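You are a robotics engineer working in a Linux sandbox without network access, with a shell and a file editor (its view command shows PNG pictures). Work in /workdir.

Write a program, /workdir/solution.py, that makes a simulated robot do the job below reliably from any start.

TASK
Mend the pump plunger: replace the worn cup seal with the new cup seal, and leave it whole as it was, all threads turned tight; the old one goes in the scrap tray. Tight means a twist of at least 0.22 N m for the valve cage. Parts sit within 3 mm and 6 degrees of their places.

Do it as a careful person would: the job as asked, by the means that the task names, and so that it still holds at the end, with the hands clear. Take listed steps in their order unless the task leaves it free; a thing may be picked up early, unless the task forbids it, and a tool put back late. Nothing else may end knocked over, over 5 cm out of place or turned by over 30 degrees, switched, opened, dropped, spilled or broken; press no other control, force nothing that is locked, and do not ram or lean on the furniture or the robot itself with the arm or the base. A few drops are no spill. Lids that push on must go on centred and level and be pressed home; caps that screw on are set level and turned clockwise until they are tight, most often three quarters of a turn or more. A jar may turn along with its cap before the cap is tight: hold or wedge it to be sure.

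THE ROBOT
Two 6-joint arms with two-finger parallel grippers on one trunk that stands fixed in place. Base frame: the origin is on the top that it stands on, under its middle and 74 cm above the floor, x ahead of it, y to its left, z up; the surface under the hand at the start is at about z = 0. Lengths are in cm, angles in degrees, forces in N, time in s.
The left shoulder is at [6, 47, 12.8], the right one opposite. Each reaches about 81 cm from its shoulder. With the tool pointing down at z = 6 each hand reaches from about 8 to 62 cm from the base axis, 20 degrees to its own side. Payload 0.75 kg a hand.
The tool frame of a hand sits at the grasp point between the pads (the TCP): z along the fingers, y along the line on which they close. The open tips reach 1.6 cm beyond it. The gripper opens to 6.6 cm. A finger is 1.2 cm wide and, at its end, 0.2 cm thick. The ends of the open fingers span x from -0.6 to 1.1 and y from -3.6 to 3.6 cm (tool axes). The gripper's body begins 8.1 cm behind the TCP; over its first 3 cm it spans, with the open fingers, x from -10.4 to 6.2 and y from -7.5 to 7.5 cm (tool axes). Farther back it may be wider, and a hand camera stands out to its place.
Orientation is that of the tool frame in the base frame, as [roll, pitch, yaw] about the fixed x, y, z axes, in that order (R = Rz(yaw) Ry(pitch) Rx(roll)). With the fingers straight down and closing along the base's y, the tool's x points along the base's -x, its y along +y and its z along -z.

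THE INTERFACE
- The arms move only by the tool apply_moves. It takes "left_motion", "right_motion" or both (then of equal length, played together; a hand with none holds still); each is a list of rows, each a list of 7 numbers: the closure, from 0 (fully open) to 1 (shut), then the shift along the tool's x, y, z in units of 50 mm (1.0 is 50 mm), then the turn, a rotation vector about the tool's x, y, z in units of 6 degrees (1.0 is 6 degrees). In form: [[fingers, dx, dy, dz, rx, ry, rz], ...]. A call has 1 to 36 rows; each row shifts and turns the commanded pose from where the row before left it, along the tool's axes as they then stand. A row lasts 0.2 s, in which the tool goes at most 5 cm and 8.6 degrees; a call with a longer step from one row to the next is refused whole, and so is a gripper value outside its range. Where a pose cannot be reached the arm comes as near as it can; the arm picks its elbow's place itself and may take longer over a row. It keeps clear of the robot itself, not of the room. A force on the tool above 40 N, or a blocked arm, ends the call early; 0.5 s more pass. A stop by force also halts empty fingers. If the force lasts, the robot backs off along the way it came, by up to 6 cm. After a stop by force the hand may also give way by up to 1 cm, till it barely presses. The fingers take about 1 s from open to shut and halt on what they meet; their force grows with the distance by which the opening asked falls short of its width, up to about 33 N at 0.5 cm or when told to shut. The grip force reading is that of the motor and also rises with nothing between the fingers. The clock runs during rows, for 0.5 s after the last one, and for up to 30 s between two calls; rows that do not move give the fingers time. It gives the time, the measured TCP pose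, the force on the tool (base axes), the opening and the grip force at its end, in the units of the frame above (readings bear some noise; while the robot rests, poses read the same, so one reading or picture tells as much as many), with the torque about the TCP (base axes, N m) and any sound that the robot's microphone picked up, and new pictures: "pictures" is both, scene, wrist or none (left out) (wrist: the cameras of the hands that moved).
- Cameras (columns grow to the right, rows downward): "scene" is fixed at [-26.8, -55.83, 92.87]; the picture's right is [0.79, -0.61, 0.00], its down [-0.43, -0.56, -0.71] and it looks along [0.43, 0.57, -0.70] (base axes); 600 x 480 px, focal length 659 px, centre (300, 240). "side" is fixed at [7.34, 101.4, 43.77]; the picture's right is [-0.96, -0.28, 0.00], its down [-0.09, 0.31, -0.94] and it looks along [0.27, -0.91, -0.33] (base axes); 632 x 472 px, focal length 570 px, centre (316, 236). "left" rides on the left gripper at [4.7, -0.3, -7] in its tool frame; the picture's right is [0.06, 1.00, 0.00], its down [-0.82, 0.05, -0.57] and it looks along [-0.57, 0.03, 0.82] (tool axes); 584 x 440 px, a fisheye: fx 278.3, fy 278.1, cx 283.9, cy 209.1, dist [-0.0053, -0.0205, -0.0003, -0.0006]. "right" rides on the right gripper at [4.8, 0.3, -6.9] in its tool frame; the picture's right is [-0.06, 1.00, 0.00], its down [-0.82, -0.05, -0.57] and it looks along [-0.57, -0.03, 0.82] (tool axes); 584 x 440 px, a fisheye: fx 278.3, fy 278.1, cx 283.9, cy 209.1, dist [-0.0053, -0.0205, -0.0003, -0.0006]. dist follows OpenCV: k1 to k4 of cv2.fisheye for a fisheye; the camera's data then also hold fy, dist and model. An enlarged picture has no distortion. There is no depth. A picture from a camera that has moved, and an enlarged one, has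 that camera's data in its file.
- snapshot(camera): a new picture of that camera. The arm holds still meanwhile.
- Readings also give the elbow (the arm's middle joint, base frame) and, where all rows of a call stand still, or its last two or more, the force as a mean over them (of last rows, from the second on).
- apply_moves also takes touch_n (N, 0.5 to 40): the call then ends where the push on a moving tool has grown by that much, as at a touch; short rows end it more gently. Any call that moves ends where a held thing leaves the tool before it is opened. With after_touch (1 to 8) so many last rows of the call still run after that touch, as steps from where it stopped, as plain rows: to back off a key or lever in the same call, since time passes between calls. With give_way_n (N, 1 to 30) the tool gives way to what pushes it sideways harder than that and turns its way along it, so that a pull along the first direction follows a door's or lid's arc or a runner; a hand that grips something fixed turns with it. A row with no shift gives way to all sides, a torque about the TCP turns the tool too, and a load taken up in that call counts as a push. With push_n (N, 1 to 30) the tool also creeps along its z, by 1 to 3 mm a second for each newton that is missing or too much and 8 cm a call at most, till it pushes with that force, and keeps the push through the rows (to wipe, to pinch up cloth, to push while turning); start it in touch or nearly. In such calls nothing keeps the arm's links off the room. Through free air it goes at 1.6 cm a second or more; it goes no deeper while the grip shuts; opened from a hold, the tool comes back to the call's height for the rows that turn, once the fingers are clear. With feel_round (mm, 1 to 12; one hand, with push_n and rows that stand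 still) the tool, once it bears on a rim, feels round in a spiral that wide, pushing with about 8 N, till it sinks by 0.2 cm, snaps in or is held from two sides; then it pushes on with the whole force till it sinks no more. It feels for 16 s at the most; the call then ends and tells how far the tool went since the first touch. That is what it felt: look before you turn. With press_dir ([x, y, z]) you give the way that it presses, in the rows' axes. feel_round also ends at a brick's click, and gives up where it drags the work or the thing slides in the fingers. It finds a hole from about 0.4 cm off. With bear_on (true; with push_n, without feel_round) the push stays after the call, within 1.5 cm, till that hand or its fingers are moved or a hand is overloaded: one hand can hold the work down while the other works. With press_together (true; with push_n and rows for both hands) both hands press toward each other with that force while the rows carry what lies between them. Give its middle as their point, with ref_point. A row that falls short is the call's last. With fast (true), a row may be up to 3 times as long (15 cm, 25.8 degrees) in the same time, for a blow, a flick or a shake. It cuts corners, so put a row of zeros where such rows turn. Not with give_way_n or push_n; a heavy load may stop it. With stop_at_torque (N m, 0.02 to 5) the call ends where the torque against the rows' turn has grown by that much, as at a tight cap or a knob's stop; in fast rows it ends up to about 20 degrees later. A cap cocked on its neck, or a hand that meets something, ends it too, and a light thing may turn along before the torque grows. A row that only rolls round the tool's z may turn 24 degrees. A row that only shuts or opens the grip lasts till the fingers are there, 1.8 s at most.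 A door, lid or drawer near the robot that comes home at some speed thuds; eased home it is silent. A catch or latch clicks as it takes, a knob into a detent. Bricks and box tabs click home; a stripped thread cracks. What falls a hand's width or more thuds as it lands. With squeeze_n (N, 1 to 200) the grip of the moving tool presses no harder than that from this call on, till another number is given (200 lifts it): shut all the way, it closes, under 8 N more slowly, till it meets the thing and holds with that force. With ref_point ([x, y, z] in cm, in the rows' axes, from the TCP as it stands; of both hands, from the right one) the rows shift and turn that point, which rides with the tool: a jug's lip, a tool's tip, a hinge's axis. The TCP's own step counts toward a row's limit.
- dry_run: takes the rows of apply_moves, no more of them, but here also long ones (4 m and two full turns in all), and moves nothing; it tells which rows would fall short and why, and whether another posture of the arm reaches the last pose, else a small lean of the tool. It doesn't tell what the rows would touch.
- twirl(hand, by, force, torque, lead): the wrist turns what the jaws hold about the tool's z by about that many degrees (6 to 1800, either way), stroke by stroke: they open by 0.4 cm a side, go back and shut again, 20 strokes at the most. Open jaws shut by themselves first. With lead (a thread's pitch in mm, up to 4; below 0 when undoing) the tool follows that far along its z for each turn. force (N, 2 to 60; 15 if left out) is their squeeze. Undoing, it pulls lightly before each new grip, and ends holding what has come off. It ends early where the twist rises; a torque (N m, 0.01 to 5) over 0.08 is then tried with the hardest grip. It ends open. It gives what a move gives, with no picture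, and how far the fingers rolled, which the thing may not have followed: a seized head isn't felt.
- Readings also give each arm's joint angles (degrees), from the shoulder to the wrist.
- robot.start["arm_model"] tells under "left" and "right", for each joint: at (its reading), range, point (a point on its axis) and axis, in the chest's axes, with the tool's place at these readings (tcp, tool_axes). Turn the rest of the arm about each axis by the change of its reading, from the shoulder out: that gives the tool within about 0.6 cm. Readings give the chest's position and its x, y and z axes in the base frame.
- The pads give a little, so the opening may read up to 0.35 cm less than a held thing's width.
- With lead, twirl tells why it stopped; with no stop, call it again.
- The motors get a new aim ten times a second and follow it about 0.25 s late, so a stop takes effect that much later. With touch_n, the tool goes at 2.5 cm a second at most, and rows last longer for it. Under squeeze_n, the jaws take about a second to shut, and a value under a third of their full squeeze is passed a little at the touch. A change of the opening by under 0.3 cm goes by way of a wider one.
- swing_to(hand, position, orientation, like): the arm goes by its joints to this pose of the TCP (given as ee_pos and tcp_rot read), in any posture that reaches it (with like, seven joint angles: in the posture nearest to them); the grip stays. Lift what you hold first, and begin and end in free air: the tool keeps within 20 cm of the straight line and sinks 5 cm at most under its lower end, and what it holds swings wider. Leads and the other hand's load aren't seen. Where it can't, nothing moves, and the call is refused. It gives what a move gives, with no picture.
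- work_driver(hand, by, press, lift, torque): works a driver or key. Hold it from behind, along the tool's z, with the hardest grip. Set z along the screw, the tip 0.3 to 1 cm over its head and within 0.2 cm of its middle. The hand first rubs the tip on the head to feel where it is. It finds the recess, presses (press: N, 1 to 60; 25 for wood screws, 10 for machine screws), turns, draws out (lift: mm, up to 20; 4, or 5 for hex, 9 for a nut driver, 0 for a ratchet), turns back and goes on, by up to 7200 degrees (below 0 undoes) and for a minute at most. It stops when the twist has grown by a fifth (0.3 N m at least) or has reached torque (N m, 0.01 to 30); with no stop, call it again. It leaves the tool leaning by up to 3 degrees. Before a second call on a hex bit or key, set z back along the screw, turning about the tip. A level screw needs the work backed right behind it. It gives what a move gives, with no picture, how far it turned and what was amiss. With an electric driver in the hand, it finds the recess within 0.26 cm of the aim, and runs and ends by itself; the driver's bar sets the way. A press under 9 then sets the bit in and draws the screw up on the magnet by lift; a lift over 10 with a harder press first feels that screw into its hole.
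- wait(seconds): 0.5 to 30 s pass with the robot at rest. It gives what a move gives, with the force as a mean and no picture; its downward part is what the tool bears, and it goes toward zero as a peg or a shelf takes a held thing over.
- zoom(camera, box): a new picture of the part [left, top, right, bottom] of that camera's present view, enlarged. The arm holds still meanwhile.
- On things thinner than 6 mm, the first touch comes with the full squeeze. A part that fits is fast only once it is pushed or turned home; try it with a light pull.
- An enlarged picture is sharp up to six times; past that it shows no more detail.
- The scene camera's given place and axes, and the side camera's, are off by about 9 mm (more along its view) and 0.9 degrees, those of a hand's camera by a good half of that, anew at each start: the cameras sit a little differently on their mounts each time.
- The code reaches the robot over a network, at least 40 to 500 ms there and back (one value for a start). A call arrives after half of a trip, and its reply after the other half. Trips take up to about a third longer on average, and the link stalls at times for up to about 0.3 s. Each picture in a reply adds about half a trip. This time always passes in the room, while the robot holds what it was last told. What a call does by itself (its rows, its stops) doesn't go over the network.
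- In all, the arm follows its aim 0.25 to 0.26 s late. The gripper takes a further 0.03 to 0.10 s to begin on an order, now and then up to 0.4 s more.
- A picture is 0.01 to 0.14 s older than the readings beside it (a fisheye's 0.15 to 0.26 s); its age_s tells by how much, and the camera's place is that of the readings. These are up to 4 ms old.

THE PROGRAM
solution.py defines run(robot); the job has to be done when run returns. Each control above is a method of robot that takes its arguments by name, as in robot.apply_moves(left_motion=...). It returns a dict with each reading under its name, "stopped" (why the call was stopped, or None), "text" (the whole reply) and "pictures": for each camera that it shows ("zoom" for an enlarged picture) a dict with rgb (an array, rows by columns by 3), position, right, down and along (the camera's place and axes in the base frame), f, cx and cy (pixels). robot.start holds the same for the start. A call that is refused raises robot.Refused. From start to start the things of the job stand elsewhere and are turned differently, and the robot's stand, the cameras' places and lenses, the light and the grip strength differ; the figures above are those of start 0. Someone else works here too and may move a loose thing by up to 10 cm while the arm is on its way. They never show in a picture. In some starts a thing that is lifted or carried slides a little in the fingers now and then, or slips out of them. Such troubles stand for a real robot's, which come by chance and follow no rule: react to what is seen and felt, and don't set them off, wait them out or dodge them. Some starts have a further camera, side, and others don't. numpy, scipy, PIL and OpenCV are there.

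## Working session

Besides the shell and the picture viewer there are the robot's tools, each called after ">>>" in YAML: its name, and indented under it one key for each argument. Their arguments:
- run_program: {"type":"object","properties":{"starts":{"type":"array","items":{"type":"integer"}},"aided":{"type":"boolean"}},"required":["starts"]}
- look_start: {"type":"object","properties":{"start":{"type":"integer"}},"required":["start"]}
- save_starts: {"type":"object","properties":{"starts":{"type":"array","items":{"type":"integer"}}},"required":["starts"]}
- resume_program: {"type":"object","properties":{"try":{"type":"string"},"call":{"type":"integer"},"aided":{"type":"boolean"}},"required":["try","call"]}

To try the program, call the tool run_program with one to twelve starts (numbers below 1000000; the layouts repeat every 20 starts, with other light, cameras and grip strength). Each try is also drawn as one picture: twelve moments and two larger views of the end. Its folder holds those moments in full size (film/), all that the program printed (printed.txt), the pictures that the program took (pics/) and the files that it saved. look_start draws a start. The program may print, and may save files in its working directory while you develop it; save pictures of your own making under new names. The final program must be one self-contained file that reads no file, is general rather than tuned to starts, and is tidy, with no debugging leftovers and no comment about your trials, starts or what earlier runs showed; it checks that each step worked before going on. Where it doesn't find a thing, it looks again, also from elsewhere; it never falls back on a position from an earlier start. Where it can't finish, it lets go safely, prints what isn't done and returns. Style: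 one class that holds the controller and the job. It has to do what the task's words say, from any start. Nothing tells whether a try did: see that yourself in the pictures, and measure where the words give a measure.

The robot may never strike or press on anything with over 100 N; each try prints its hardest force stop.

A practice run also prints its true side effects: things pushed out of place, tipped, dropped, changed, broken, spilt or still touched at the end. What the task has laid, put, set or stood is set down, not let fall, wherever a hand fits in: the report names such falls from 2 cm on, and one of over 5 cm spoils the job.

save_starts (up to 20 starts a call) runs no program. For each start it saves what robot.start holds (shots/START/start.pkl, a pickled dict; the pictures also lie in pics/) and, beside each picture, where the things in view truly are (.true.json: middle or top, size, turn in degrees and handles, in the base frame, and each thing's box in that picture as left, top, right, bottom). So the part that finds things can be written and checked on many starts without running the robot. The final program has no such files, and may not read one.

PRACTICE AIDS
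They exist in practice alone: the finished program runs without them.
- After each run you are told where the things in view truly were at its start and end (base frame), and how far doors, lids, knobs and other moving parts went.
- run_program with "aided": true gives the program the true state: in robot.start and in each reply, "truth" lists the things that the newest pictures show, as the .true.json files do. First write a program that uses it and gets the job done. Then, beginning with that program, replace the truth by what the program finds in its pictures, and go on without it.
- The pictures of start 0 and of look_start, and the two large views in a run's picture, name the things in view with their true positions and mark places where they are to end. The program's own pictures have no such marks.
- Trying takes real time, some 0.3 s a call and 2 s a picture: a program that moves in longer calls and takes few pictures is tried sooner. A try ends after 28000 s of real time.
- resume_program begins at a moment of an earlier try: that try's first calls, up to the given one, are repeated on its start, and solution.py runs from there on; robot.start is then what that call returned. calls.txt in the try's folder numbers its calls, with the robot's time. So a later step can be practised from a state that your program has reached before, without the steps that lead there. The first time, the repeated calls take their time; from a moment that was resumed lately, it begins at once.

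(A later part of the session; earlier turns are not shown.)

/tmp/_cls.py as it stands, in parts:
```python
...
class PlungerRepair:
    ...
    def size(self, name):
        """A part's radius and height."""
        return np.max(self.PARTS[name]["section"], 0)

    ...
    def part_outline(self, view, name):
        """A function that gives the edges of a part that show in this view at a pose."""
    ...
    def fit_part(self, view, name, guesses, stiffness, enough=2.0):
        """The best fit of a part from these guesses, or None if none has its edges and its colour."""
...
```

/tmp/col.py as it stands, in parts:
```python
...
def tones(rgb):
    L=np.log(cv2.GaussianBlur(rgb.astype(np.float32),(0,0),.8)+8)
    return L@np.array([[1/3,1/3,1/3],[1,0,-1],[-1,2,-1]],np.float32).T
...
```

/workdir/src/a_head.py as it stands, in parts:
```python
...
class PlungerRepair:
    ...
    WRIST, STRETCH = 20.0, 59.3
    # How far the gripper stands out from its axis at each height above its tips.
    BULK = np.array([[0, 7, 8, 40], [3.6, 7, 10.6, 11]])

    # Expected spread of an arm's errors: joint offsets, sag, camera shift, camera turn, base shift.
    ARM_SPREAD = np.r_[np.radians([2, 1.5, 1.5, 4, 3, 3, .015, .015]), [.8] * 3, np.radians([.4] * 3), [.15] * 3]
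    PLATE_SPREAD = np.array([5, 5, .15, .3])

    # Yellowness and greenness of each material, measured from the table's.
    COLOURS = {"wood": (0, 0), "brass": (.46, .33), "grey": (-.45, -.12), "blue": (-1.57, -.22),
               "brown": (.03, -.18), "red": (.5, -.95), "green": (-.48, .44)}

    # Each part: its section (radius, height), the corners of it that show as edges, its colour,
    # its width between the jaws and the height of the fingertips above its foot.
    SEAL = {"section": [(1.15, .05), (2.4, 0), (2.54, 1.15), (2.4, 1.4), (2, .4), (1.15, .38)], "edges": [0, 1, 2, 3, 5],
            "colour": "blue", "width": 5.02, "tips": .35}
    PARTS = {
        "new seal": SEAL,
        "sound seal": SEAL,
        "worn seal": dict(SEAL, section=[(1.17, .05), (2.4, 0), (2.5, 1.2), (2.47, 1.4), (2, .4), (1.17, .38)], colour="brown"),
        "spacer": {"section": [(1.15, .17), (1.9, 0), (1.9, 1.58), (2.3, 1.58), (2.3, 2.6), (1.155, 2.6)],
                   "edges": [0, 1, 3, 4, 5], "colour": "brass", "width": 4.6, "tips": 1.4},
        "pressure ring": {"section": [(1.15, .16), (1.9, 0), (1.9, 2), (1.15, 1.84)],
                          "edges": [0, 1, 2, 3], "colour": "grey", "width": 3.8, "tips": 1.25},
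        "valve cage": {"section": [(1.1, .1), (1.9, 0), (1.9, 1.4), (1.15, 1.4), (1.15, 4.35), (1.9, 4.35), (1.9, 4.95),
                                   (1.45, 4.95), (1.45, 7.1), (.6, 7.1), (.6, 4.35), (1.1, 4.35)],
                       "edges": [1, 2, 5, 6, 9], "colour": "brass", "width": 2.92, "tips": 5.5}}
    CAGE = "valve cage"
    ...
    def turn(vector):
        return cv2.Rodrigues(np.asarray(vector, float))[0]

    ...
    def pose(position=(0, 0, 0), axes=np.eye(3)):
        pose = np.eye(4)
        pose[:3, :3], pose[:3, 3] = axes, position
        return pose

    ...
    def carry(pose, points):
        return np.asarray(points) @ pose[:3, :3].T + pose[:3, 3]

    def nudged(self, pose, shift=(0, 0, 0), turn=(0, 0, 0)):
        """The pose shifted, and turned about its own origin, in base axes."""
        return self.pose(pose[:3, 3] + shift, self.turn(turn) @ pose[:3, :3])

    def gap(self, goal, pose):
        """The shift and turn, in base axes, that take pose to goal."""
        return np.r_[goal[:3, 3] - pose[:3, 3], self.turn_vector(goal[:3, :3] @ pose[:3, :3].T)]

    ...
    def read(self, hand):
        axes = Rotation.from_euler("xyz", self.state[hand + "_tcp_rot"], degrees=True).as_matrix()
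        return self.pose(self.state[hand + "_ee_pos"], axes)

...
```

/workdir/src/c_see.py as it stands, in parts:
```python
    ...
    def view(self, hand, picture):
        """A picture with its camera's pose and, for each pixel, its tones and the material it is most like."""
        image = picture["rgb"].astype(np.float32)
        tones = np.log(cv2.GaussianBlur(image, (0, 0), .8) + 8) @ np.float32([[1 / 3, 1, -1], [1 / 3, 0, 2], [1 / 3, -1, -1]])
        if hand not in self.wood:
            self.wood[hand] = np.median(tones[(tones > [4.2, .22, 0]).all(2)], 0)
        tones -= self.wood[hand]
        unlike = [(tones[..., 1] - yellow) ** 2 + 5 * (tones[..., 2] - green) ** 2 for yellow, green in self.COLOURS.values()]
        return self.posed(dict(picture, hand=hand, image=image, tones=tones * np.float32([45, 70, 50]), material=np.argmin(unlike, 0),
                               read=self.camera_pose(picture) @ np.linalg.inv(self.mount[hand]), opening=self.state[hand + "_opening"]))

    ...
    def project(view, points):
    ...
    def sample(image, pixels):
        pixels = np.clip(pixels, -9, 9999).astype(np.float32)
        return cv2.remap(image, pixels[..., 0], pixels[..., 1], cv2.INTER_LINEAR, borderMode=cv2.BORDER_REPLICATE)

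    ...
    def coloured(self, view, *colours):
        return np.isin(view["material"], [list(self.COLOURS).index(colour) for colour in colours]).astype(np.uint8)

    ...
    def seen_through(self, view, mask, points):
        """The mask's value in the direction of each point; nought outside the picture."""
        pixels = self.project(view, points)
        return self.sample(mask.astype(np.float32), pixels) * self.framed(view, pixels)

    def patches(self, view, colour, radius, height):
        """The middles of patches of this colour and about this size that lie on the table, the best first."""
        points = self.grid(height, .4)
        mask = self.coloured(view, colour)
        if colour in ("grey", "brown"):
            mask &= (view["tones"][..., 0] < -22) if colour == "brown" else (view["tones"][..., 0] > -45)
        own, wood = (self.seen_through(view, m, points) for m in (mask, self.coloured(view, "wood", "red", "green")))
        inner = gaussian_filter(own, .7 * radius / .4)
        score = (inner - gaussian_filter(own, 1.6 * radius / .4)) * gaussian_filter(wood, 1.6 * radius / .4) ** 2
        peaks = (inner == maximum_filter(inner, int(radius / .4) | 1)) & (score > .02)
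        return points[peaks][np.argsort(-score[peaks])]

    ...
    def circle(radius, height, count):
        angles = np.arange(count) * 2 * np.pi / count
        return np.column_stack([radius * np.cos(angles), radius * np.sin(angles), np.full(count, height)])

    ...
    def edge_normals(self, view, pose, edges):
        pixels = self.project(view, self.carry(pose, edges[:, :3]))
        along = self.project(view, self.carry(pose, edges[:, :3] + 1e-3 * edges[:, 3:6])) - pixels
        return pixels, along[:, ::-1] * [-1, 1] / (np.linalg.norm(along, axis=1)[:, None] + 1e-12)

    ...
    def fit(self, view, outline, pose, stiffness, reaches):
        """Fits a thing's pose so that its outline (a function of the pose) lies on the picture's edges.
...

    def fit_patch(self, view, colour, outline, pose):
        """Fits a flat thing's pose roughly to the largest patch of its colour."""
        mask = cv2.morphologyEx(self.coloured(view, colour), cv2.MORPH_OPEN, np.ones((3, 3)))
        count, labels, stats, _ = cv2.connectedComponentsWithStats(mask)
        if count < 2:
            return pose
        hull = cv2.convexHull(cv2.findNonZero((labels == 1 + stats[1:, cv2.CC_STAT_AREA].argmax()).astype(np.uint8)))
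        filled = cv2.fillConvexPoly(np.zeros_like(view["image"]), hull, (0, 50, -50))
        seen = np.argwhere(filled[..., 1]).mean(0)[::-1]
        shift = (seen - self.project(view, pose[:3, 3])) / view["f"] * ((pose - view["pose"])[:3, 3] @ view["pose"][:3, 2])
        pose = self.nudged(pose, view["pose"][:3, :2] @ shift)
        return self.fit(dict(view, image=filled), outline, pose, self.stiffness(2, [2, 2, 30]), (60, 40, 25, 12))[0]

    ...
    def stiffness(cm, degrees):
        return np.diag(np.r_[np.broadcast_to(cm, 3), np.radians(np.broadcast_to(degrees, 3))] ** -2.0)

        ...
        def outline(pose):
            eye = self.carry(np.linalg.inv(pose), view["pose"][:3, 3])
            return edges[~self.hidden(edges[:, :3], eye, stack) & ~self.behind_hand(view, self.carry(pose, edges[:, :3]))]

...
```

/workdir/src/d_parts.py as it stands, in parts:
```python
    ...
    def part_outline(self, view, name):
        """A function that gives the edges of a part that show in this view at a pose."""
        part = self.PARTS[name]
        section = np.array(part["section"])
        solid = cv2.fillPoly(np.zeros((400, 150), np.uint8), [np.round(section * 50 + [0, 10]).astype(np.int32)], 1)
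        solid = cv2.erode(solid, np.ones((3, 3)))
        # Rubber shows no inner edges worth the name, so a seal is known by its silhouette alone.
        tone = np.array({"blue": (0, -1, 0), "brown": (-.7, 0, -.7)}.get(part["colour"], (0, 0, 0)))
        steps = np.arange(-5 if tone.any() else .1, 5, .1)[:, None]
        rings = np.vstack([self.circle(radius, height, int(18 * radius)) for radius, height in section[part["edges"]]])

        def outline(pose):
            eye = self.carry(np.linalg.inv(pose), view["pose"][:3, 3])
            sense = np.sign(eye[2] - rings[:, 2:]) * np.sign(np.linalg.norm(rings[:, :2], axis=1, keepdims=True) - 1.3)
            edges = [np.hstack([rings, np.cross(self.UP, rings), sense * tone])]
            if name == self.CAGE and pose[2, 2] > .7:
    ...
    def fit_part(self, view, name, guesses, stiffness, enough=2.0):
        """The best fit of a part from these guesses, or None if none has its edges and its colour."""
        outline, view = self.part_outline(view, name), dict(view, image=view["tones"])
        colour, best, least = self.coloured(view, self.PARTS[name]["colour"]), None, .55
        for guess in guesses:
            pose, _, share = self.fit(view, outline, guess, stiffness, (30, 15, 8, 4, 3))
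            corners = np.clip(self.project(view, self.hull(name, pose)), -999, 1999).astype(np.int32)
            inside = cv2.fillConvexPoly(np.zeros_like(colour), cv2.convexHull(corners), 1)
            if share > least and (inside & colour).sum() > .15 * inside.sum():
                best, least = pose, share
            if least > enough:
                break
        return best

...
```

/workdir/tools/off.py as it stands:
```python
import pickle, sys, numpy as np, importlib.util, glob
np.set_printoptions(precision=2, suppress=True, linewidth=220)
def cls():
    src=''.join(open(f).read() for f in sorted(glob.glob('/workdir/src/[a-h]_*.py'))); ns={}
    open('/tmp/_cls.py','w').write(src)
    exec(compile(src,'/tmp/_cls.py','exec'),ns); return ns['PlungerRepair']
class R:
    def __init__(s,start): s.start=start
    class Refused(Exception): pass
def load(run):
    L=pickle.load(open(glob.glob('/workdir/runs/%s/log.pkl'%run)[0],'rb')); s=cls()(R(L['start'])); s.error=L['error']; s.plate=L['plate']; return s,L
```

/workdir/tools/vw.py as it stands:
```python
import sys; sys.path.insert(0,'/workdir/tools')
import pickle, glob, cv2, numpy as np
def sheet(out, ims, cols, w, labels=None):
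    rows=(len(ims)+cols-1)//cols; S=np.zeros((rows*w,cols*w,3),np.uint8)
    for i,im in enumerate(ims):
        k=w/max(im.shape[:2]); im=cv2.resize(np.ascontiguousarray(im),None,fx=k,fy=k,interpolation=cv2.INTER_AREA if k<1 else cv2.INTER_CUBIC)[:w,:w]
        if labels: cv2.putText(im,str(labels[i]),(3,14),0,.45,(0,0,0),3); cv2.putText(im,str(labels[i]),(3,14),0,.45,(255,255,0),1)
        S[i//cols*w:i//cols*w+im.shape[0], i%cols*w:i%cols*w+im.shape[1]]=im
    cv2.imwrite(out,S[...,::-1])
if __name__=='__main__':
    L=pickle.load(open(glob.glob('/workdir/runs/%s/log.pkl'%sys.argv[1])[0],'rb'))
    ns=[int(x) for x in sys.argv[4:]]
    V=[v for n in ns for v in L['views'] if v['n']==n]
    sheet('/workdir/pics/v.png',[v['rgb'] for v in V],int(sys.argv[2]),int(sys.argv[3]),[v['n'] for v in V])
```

```bash
cd /workdir; python3 - <<'E'
import re
a=open('src/a_head.py').read()
a=a.replace('''    # Yellowness and greenness of each material, measured from the table's.
    COLOURS = {"wood": (0, 0), "brass": (.46, .33), "grey": (-.45, -.12), "blue": (-1.57, -.22),
               "brown": (.03, -.18), "red": (.5, -.95), "green": (-.48, .44)}''','''    # Lightness, yellowness and greenness of each material, measured from the table's.
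    COLOURS = {"wood": (0, 0, 0), "brass": (-.6, .46, .33), "grey": (-.2, -.42, -.12), "blue": (-.9, -1.5, -.2),
               "brown": (-.9, .03, -.18), "red": (-.9, .5, -.95), "green": (-.8, -.48, .44), "black": (-1.7, -.26, -.08)}''')
open('src/a_head.py','w').write(a)
c=open('src/c_see.py').read()
c=c.replace('''[(tones[..., 1] - yellow) ** 2 + 5 * (tones[..., 2] - green) ** 2 for yellow, green in self.COLOURS.values()]''','''[(tones - np.float32(colour)) ** 2 @ np.float32([.12, 1, 5]) for colour in self.COLOURS.values()]''')
c=c.replace('''        mask = self.coloured(view, colour)
        if colour in ("grey", "brown"):
            mask &= (view["tones"][..., 0] < -22) if colour == "brown" else (view["tones"][..., 0] > -45)
        own, wood = (self.seen_through(view, m, points) for m in (mask, self.coloured(view, "wood", "red", "green")))
''','''        own = self.seen_through(view, self.coloured(view, colour), points)
        wood = self.seen_through(view, self.coloured(view, "wood", "red", "green"), points)
''')
open('src/c_see.py','w').write(c)
E
cat >> tools/off.py <<'E'
KEYS=('rgb','position','right','down','along','f','fy','cx','cy','dist','model')
PAL=np.array([(200,170,120),(255,200,0),(128,128,128),(0,0,255),(120,50,10),(255,0,0),(0,160,0),(0,0,0)],np.uint8)
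def review(s,v):
    h=v.get('camera',v.get('hand')); s.state=dict(s.state); s.state[h+'_opening']=v['opening']
    return s.view(h,{k:v[k] for k in KEYS if k in v})
def draw(s,v,outline,pose,im=None,col=(0,255,0)):
    import cv2
    im=v['rgb'].copy() if im is None else im
    for p in s.project(v,s.carry(pose,outline(pose)[:,:3])): cv2.circle(im,(int(p[0]*8),int(p[1]*8)),16,col,-1,cv2.LINE_AA,3)
    return im
E
cat > /tmp/t3.py <<'E'
import sys; sys.path.insert(0,'/workdir/tools')
from off import *; from vw import sheet
import cv2, time
NM={'valve cage':'valve cage','pressure ring':'pressure ring','cup seal':'sound seal','seal spacer':'spacer','worn cup seal':'worn seal'}
rng=np.random.default_rng(0)
ims=[];lab=[]
for st in map(int,sys.argv[1:]):
    s,L=load('007_start%d'%st); S=np.array([t for t in L['start']['truth'] if t['name']=='valve cage'][0]['centre'])*[1,1,0]
    log=[l.split() for l in open('/workdir/runs/007_start%d/log.txt'%st) if '===' in l]
    marks=[(int(l[0][1:]),' '.join(l[3:])) for l in log]
    for v in L['views']:
        if v.get('model')=='fisheye': review(s,v)
    out=[]
    for v in L['views']:
        if 'peek' not in v['by']: continue
        name=([m[1] for m in marks if m[0]<v['n']] or ['valve cage'])[-1]
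        w=review(s,v)
        ts=[t for t in v['truth'] if t['name']==name]
        if not ts: continue
        t=min(ts,key=lambda t:np.linalg.norm(t['centre']-w['tool'][:3,3]))
        if t['tilt']>10 or np.linalg.norm((t['centre']-w['tool'][:3,3])[:2])>3: continue
        n=NM[name]; P=s.pose(s.carry(s.plate,np.array(t['centre'])-S)-s.UP*s.size(n)[1]/2, s.turn(s.UP*np.radians(t['yaw']+90)))
        t0=time.time(); r=s.fit_part(w,n,[s.nudged(P,rng.normal(size=3)*[.2,.2,.1])],s.stiffness(.4,4)); dt=time.time()-t0
        o=s.part_outline(w,n)
        if r is None: out.append('%d %s FAIL'%(v['n'],n[:4]))
        else: g=s.gap(r,P); out.append('%d %s %.2f %.2f %.2f %.0f'%(v['n'],n[:4],*g[:3],np.degrees(np.hypot(*g[3:5]))))
        if r is None or np.abs(g[:3]).max()>.3 or len(sys.argv)==2: ims.append(draw(s,w,o,P if r is None else r,col=(255,0,0) if r is None else (0,255,0))); lab.append('%d '%st+out[-1])
    print(st,'%.2fs'%dt,' | '.join(out))
sheet('/workdir/pics/v.png',ims[:60],10,190,lab)
E
python3 /tmp/t3.py 0
```

```text
0 0.01s 56 valv -0.09 -0.02 -0.13 0 | 58 valv -0.09 -0.03 -0.14 0 | 61 valv 0.04 0.25 -0.10 0 | 64 valv 0.06 0.34 -0.16 0 | 66 valv 0.06 0.24 -0.17 0 | 68 pres 0.21 -0.22 0.40 11 | 74 pres -0.16 0.37 0.24 5 | 76 pres FAIL | 78 pres -0.02 0.09 0.01 1 | 80 pres FAIL | 83 pres 0.09 0.41 0.07 0 | 85 pres 0.04 0.32 0.12 0 | 87 soun -0.07 0.15 0.42 4 | 90 soun -0.04 0.20 0.25 2 | 92 soun -0.03 0.20 0.28 3 | 94 soun -0.05 0.15 0.23 2 | 96 soun 0.08 0.51 0.21 2 | 99 soun 0.19 0.48 0.21 5 | 101 soun 0.15 0.49 0.37 1 | 103 spac 0.06 -0.05 0.29 5 | 108 spac -0.04 0.16 0.04 1 | 110 spac -0.04 0.15 0.05 1 | 112 spac 0.05 0.11 0.01 0 | 114 spac -0.11 0.14 -0.03 1 | 117 spac -0.22 0.17 0.08 1 | 119 spac -0.16 0.08 0.03 1 | 121 worn 0.33 -0.25 -0.97 5 | 124 worn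 FAIL | 126 worn FAIL | 128 worn 0.05 0.11 0.08 1 | 130 worn FAIL | 133 worn FAIL | 135 worn 0.14 -0.00 -0.71 2 | 143 worn 0.14 0.05 -0.69 3 | 149 worn FAIL | 151 worn FAIL | 159 worn 0.06 0.12 0.16 1 | 166 worn FAIL | 168 worn FAIL | 170 worn 0.37 -0.20 -0.87 7 | 172 spac -0.17 0.11 -0.01 1 | 176 spac -0.18 0.18 0.03 1 | 178 spac -0.12 0.09 -0.09 1 | 186 spac 0.05 0.05 -0.01 1 | 192 spac -0.03 0.17 -0.01 2 | 194 spac -0.04 0.20 0.04 1 | 196 spac -0.25 0.28 0.57 4 | 198 soun 0.14 0.59 0.55 1 | 202 soun 0.12 0.55 0.27 2 | 204 soun FAIL | 208 soun 0.04 0.09 0.20 1 | 213 soun -0.10 0.27 0.24 6 | 215 soun -0.02 0.19 0.24 2 | 217 soun 0.02 -0.04 0.28 2 | 219 pres 0.06 0.36 0.11 0 | 224 pres 0.06 0.37 0.08 0 | 226 pres 0.11 0.35 0.04 1 | 233 pres 0.05 0.07 0.10 1 | 237 pres -0.16 0.38 0.23 5 | 239 pres FAIL | 241 pres 0.22 -0.16 0.42 10 | 243 valv 0.10 0.24 -0.18 0 | 248 valv 0.04 0.32 -0.15 1 | 250 valv FAIL | 258 valv 0.09 -0.02 -0.06 0 | 261 valv 0.06 0.11 -0.06 1 | 263 valv -0.01 0.07 -0.03 1 | 265 valv -0.04 -0.01 -0.05 1
```

View /workdir/pics/v.png

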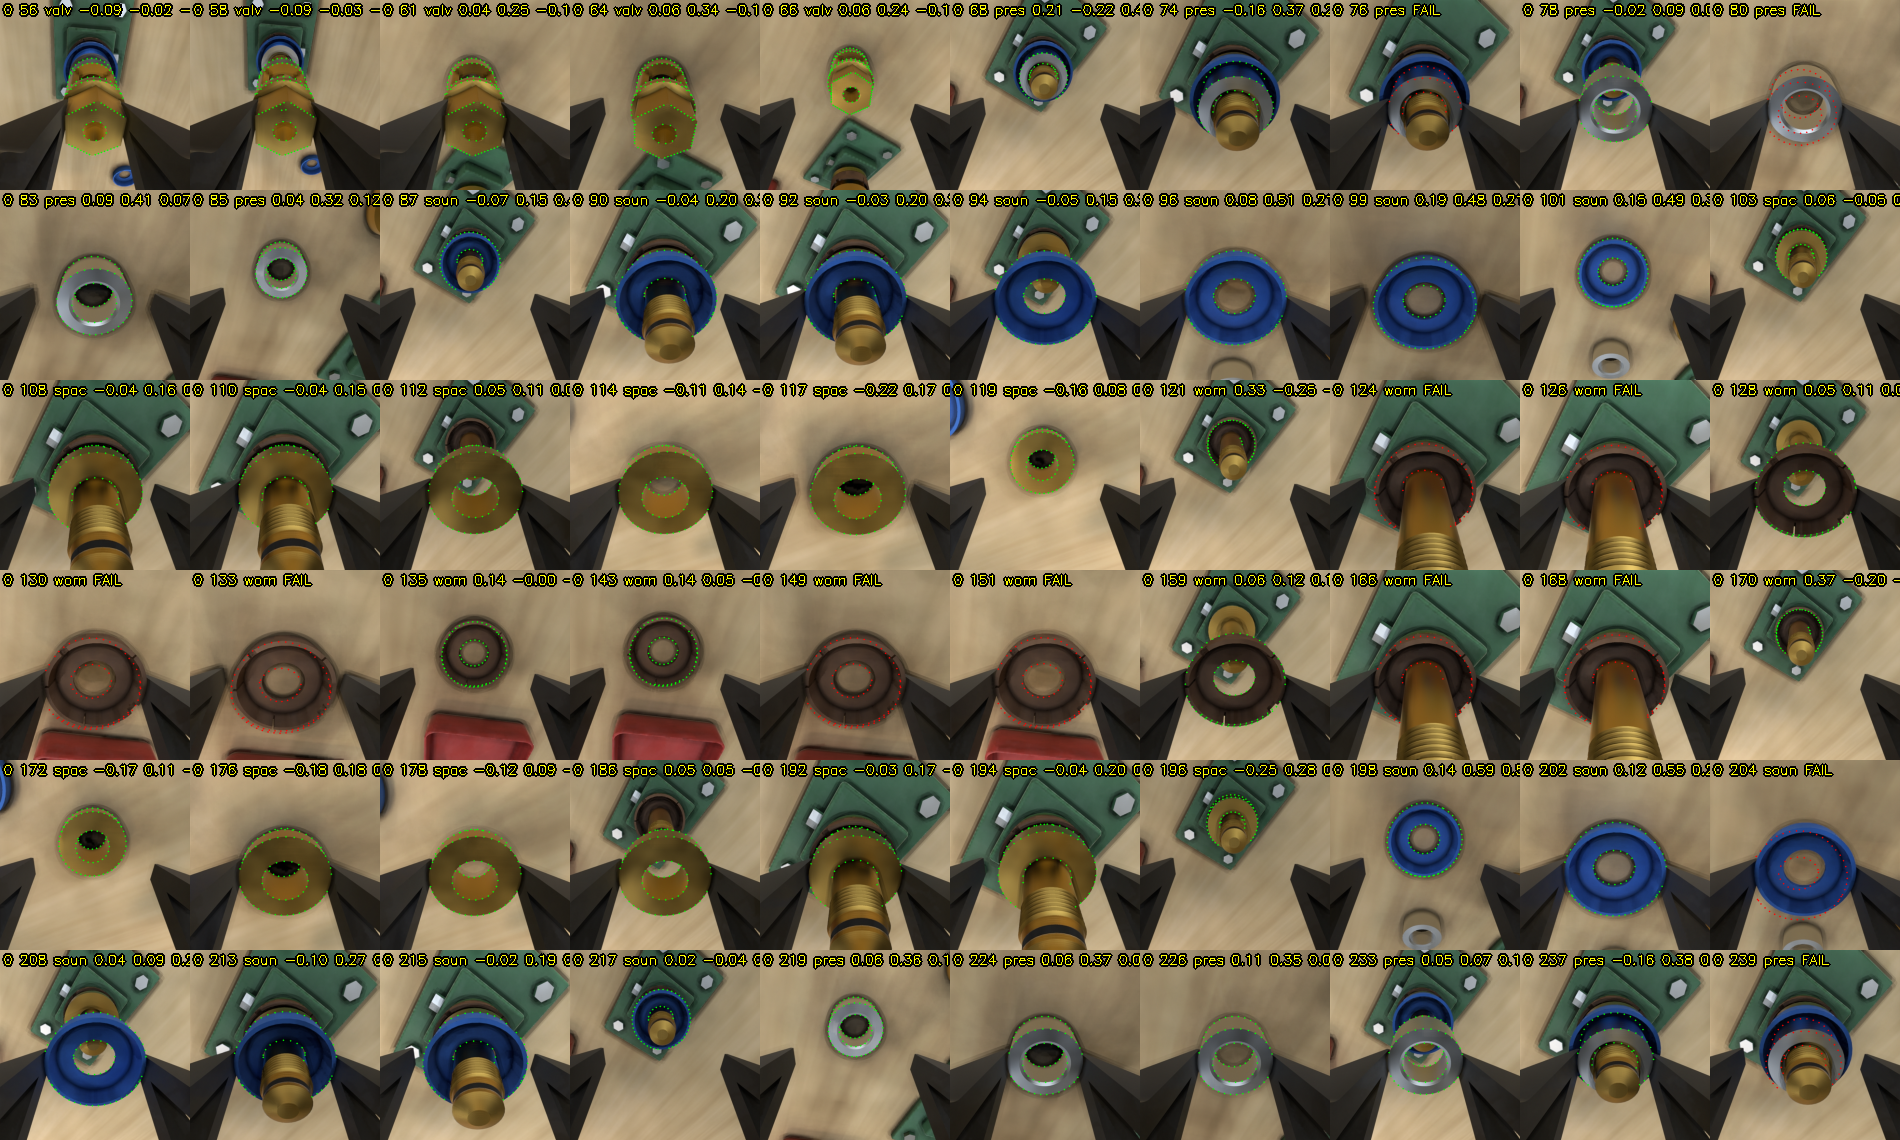

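```bash
cd /workdir; python3 tools/vw.py 007_start0 3 584 133 99 159 208 83 137
```

```text
(no output)
```

View /workdir/pics/v.png

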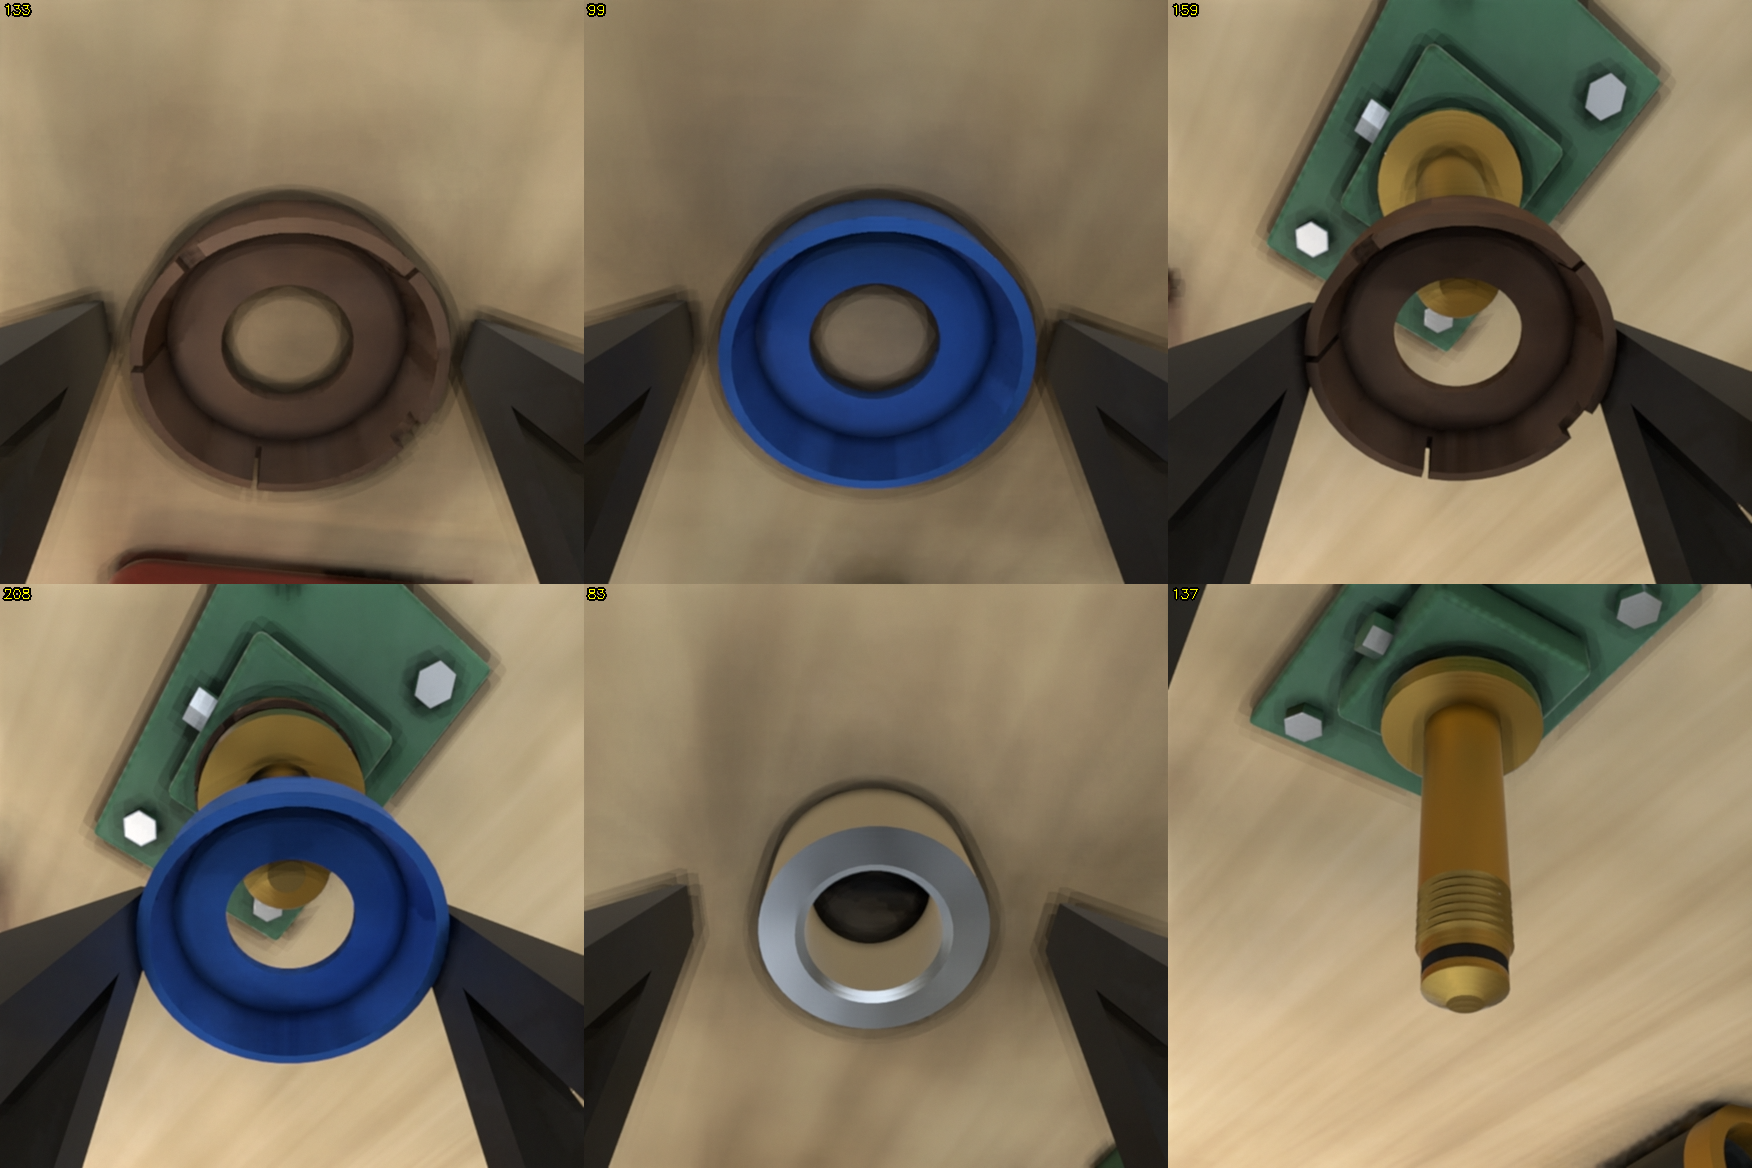

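```bash
cd /workdir; python3 - <<'E'
a=open('src/a_head.py').read()
a=a.replace('''[(1.15, .05), (2.4, 0), (2.54, 1.15), (2.4, 1.4), (2, .4), (1.15, .38)]''','''[(1.15, .03), (2.4, 0), (2.56, 1.15), (2.54, 1.4), (2, .4), (1.15, .38)]''')
a=a.replace('''[(1.17, .05), (2.4, 0), (2.5, 1.2), (2.47, 1.4), (2, .4), (1.17, .38)]''','''[(1.15, .03), (2.4, 0), (2.52, 1.2), (2.52, 1.4), (2, .4), (1.15, .38)]''')
open('src/a_head.py','w').write(a)
c=open('src/c_see.py').read()
c=c.replace('''    def fit_patch(self''','''    def align(self, view, outline, pose, span):
        """The pose shifted across the view, by up to span cm, to where the most of its outline meets edges."""
        edges = outline(pose)
        if len(edges) < 12:
            return pose
        scale = view["f"] / ((pose - view["pose"])[:3, 3] @ view["pose"][:3, 2])
        step = max(span * scale / 14, 1.5)
        pixels, normals = self.edge_normals(view, pose, edges)
        shifts = np.mgrid[-14:15, -14:15].reshape(2, -1).T * step
        image = cv2.GaussianBlur(view["image"], (0, 0), step / 2)
        tried, across = pixels[:, None] + shifts, normals[:, None] * step
        fading = self.sample(image, tried - across) - self.sample(image, tried + across)
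        strength = np.where(edges[:, 6:].any(1)[:, None], (fading * edges[:, None, 6:]).sum(2), np.linalg.norm(fading, axis=2))
        return self.nudged(pose, view["pose"][:3, :2] @ shifts[np.tanh(strength / 14).sum(0).argmax()] / scale)

    def fit_patch(self''')
open('src/c_see.py','w').write(c)
d=open('src/d_parts.py').read()
d=d.replace('"brown": (-.7, 0, -.7)','"brown": (-.2, 0, -2.5)')
d=d.replace('''            pose, _, share = self.fit(view, outline, guess, stiffness, (30, 15, 8, 4, 3))''','''            pose, _, share = self.fit(view, outline, self.align(view, outline, guess, 1.0), stiffness, (10, 7, 4, 3))''')
open('src/d_parts.py','w').write(d)
E
python3 /tmp/t3.py 0 1 2 3
```

```text
0 0.02s 56 valv -0.09 -0.02 -0.13 0 | 58 valv -0.09 -0.03 -0.14 0 | 61 valv 0.04 0.25 -0.09 0 | 64 valv FAIL | 66 valv 0.06 0.24 -0.17 0 | 68 pres -0.03 0.09 0.37 1 | 74 pres -0.04 0.15 0.15 0 | 76 pres -0.05 0.13 0.12 0 | 78 pres -0.02 0.09 0.01 1 | 80 pres 0.15 0.34 0.04 0 | 83 pres 0.09 0.41 0.06 0 | 85 pres 0.04 0.32 0.12 0 | 87 soun -0.01 -0.00 -0.01 3 | 90 soun -0.02 0.16 -0.01 3 | 92 soun -0.01 0.18 0.07 5 | 94 soun 0.00 0.10 -0.05 1 | 96 soun 0.11 0.45 -0.06 0 | 99 soun 0.19 0.53 0.03 1 | 101 soun 0.17 0.44 0.05 1 | 103 spac 0.05 -0.04 0.28 4 | 108 spac -0.04 0.16 0.04 1 | 110 spac -0.04 0.15 0.05 1 | 112 spac 0.05 0.11 0.01 0 | 114 spac -0.11 0.14 -0.03 1 | 117 spac -0.22 0.17 0.07 1 | 119 spac -0.16 0.08 0.03 1 | 121 worn -0.05 0.09 0.35 0 | 124 worn -0.02 0.16 0.05 1 | 126 worn 0.05 0.22 0.14 2 | 128 worn FAIL | 130 worn FAIL | 133 worn 0.07 0.39 0.06 1 | 135 worn 0.04 0.29 0.12 1 | 143 worn 0.04 0.34 0.11 0 | 149 worn FAIL | 151 worn FAIL | 159 worn FAIL | 166 worn -0.01 0.21 0.07 0 | 168 worn -0.01 0.18 0.03 1 | 170 worn -0.01 0.09 0.32 1 | 172 spac -0.17 0.11 -0.01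 1 | 176 spac -0.18 0.18 0.03 1 | 178 spac -0.12 0.09 -0.09 1 | 186 spac 0.05 0.05 -0.00 1 | 192 spac -0.03 0.17 -0.01 2 | 194 spac -0.04 0.20 0.04 1 | 196 spac 0.00 0.05 0.29 0 | 198 soun 0.19 0.47 0.02 1 | 202 soun 0.15 0.51 0.05 2 | 204 soun 0.18 0.47 -0.08 1 | 208 soun 0.08 0.03 -0.06 1 | 213 soun -0.04 0.22 -0.03 5 | 215 soun 0.01 0.13 -0.02 2 | 217 soun -0.01 -0.01 0.08 3 | 219 pres 0.06 0.36 0.11 0 | 224 pres 0.06 0.37 0.08 0 | 226 pres 0.11 0.35 0.04 1 | 233 pres 0.05 0.07 0.10 1 | 237 pres 0.04 0.20 0.10 0 | 239 pres 0.02 0.42 -0.02 6 | 241 pres 0.03 0.09 0.40 1 | 243 valv 0.10 0.24 -0.18 0 | 248 valv 0.04 0.32 -0.15 1 | 250 valv FAIL | 258 valv 0.09 -0.02 -0.06 0 | 261 valv 0.06 0.11 -0.06 1 | 263 valv -0.01 0.07 -0.03 1 | 265 valv -0.04 -0.01 -0.05 1
1 0.01s 57 valv -0.03 -0.09 -0.07 1 | 59 valv -0.11 -0.04 -0.13 1 | 62 valv FAIL | 65 valv -0.01 0.08 0.00 1 | 67 valv -0.01 0.08 -0.09 1 | 69 pres -0.05 0.02 0.28 0 | 72 pres -0.03 0.07 0.10 0 | 74 pres -0.04 0.06 0.09 1 | 76 pres -0.04 0.05 0.04 1 | 78 pres 0.00 0.02 0.20 1 | 81 pres -0.01 0.13 0.17 0 | 83 pres 0.03 0.11 0.18 1 | 85 soun -0.07 -0.02 0.03 1 | 89 soun -0.06 0.02 -0.00 1 | 91 soun 0.02 0.05 0.04 3 | 93 soun 0.04 0.04 -0.01 1 | 95 soun 0.02 0.03 -0.02 1 | 98 soun 0.00 0.06 -0.02 1 | 100 soun -0.01 0.02 0.08 2 | 102 spac 0.01 -0.14 0.27 7 | 106 spac -0.05 0.06 0.05 0 | 108 spac -0.03 0.06 0.05 0 | 110 spac -0.02 -0.04 -0.01 1 | 112 spac 0.04 -0.01 0.05 2 | 115 spac 0.02 0.12 0.07 0 | 117 spac 0.02 0.11 0.12 0 | 119 worn -0.02 0.05 0.24 1 | 124 worn -0.04 0.05 0.04 1 | 126 worn -0.01 0.07 0.10 2 | 128 worn FAIL | 130 worn 0.08 0.02 0.18 1 | 133 worn 0.03 0.07 0.14 1 | 135 worn 0.05 0.06 0.19 1 | 143 worn 0.06 0.05 0.20 0 | 149 worn FAIL | 151 worn 0.03 0.05 0.18 2 | 158 worn -0.04 0.06 0.06 2 | 165 worn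 0.03 0.12 0.05 5 | 167 worn 0.00 0.01 0.06 1 | 169 worn 0.02 0.03 0.28 1 | 171 spac 0.05 0.15 0.08 0 | 177 spac 0.00 0.04 0.10 0 | 179 spac 0.01 0.04 0.01 1 | 183 spac 0.02 -0.05 0.01 0 | 189 spac 0.01 0.05 0.03 2 | 191 spac -0.00 0.09 0.05 0 | 193 spac -0.02 0.02 0.25 1 | 195 soun -0.03 0.03 0.02 2 | 204 soun 0.01 0.08 -0.00 4
2 0.02s 55 valv FAIL | 57 valv -0.10 0.04 -0.12 1 | 60 valv 0.09 0.10 -0.04 1 | 63 valv 0.14 0.22 -0.05 0 | 65 valv 0.09 0.14 -0.07 0 | 67 pres -0.02 0.07 0.34 0 | 70 pres 0.07 0.10 0.18 0 | 72 pres 0.11 0.06 0.13 0 | 74 pres 0.02 0.02 0.04 1 | 76 pres 0.28 0.24 0.10 1 | 79 pres 0.26 0.23 0.11 0 | 81 pres 0.24 0.18 0.15 1 | 83 soun -0.03 -0.03 0.04 2 | 89 soun 0.03 0.07 0.03 4 | 91 soun 0.09 0.07 0.10 4 | 93 soun 0.03 0.02 0.02 1 | 95 soun 0.24 0.20 0.08 1 | 98 soun 0.20 0.15 0.16 1 | 100 soun 0.18 0.11 0.10 1 | 102 spac 0.05 -0.00 0.29 2 | 108 spac 0.05 0.07 0.10 1 | 110 spac 0.00 0.13 0.10 1 | 112 spac 0.01 0.02 0.08 0 | 114 spac 0.12 0.21 0.04 1 | 117 spac 0.15 0.29 0.10 0 | 119 spac 0.11 0.25 0.10 1 | 121 worn -0.03 0.03 0.27 2 | 124 worn 0.02 0.10 0.08 1 | 126 worn 0.11 0.11 0.10 2 | 128 worn FAIL | 130 worn FAIL | 133 worn 0.14 0.15 0.20 1 | 135 worn 0.14 0.10 0.19 1 | 143 worn 0.14 0.12 0.17 0 | 148 worn FAIL | 150 worn FAIL | 154 worn FAIL | 161 worn 0.12 0.14 0.15 2 | 163 worn 0.11 0.17 0.10 2 | 165 worn 0.01 0.11 0.25 2 | 167 spac 0.13 0.24 0.04 1 | 171 spac 0.11 0.29 0.12 1 | 173 spac 0.12 0.20 0.01 1 | 179 spac -0.03 0.05 0.01 0 | 185 spac 0.05 0.04 0.04 2 | 187 spac 0.05 0.16 0.08 1 | 189 spac 0.08 0.00 0.34 4 | 191 soun 0.18 0.12 0.10 2 | 195 soun 0.14 0.20 0.16 2 | 197 soun 0.16 0.15 0.03 1 | 203 soun 0.07 0.06 -0.02 1 | 208 soun 0.06 0.15 0.09 6 | 210 soun 0.08 0.13 0.04 5 | 212 soun 0.05 0.02 0.07 1 | 214 pres 0.22 0.23 0.11 0 |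 219 pres 0.19 0.32 0.12 0 | 221 pres 0.25 0.19 0.03 0 | 226 pres 0.07 0.07 0.12 1 | 230 pres 0.00 0.05 0.18 0 | 232 pres 0.11 0.15 0.16 0 | 234 pres 0.03 0.11 0.42 0 | 236 valv 0.11 0.15 -0.11 0 | 245 valv 0.12 0.09 -0.05 1 | 247 valv 0.04 0.18 -0.09 2 | 253 valv -0.03 -0.02 -0.06 2 | 256 valv 0.01 0.14 0.03 1 | 258 valv 0.04 0.02 -0.00 1 | 260 valv -0.07 0.14 -0.03 2
3 0.02s 57 valv 0.13 -0.10 -0.07 1 | 59 valv 0.09 -0.16 -0.14 0 | 62 valv -0.08 -0.01 -0.15 0 | 65 valv -0.02 0.04 -0.20 0 | 67 valv -0.04 0.02 -0.16 0 | 69 pres -0.05 0.08 0.28 1 | 73 pres -0.10 0.06 0.12 0 | 75 pres -0.08 0.07 0.09 0 | 77 pres -0.08 0.05 0.11 0 | 79 pres -0.05 0.08 0.00 1 | 82 pres -0.13 0.05 -0.02 0 | 84 pres -0.09 0.04 0.10 0 | 86 soun -0.08 0.02 0.06 1 | 89 soun -0.10 0.05 0.01 3 | 91 soun -0.15 0.08 0.02 3 | 93 soun -0.12 0.03 -0.05 0 | 95 soun -0.12 0.00 -0.02 1 | 98 soun -0.12 0.06 -0.03 1 | 100 soun -0.12 0.07 0.02 1 | 102 spac 0.04 -0.10 0.26 5 | 106 spac FAIL | 108 spac -0.16 0.06 0.03 0 | 110 spac -0.08 0.06 0.03 0 | 112 spac -0.06 -0.02 -0.14 1 | 115 spac -0.06 0.01 -0.07 0 | 117 spac -0.05 0.02 0.04 1 | 119 worn -0.10 0.07 0.25 1 | 127 worn -0.19 0.08 0.02 1 | 129 worn -0.08 0.01 0.07 1 | 131 worn -0.11 0.06 0.07 1 | 133 worn -0.07 -0.02 0.04 2 | 136 worn -0.12 0.10 0.07 1 | 138 worn -0.13 0.07 0.13 2 | 146 worn -0.12 0.06 0.11 1 | 153 worn -0.06 0.10 0.03 1 | 155 worn -0.10 0.08 0.31 1 | 161 worn -0.09 0.08 0.28 1 | 168 worn -0.15 0.03 -0.00 5 | 170 worn -0.06 -0.04 0.02 1 | 172 worn 0.00 -0.00 0.25 1 | 201 soun -0.11 0.03 -0.00 0 | 205 soun -0.13 0.02 0.01 1 | 207 soun -0.08 0.01 -0.10 1 | 211 soun -0.10 0.12 0.07 2 | 216 soun -0.10 0.03 -0.00 4 | 218 soun -0.12 0.09 -0.01 5 | 220 soun -0.06 0.10 0.15 4 | 222 pres -0.12 0.05 0.07 0 | 226 pres -0.09 0.04 -0.01 0 | 228 pres -0.06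 0.05 -0.04 1 | 232 pres -0.06 0.09 0.05 1 | 236 pres -0.16 0.03 0.07 0 | 238 pres -0.08 0.06 0.19 1 | 240 pres -0.06 0.06 0.47 1 | 242 valv -0.03 0.04 -0.17 0 | 247 valv -0.03 0.02 -0.21 0 | 249 valv -0.04 -0.02 -0.18 1 | 252 valv -0.13 0.09 -0.10 1 | 255 valv -0.08 0.03 -0.02 0 | 257 valv -0.07 0.03 -0.02 0 | 259 valv -0.18 0.25 0.03 2
```

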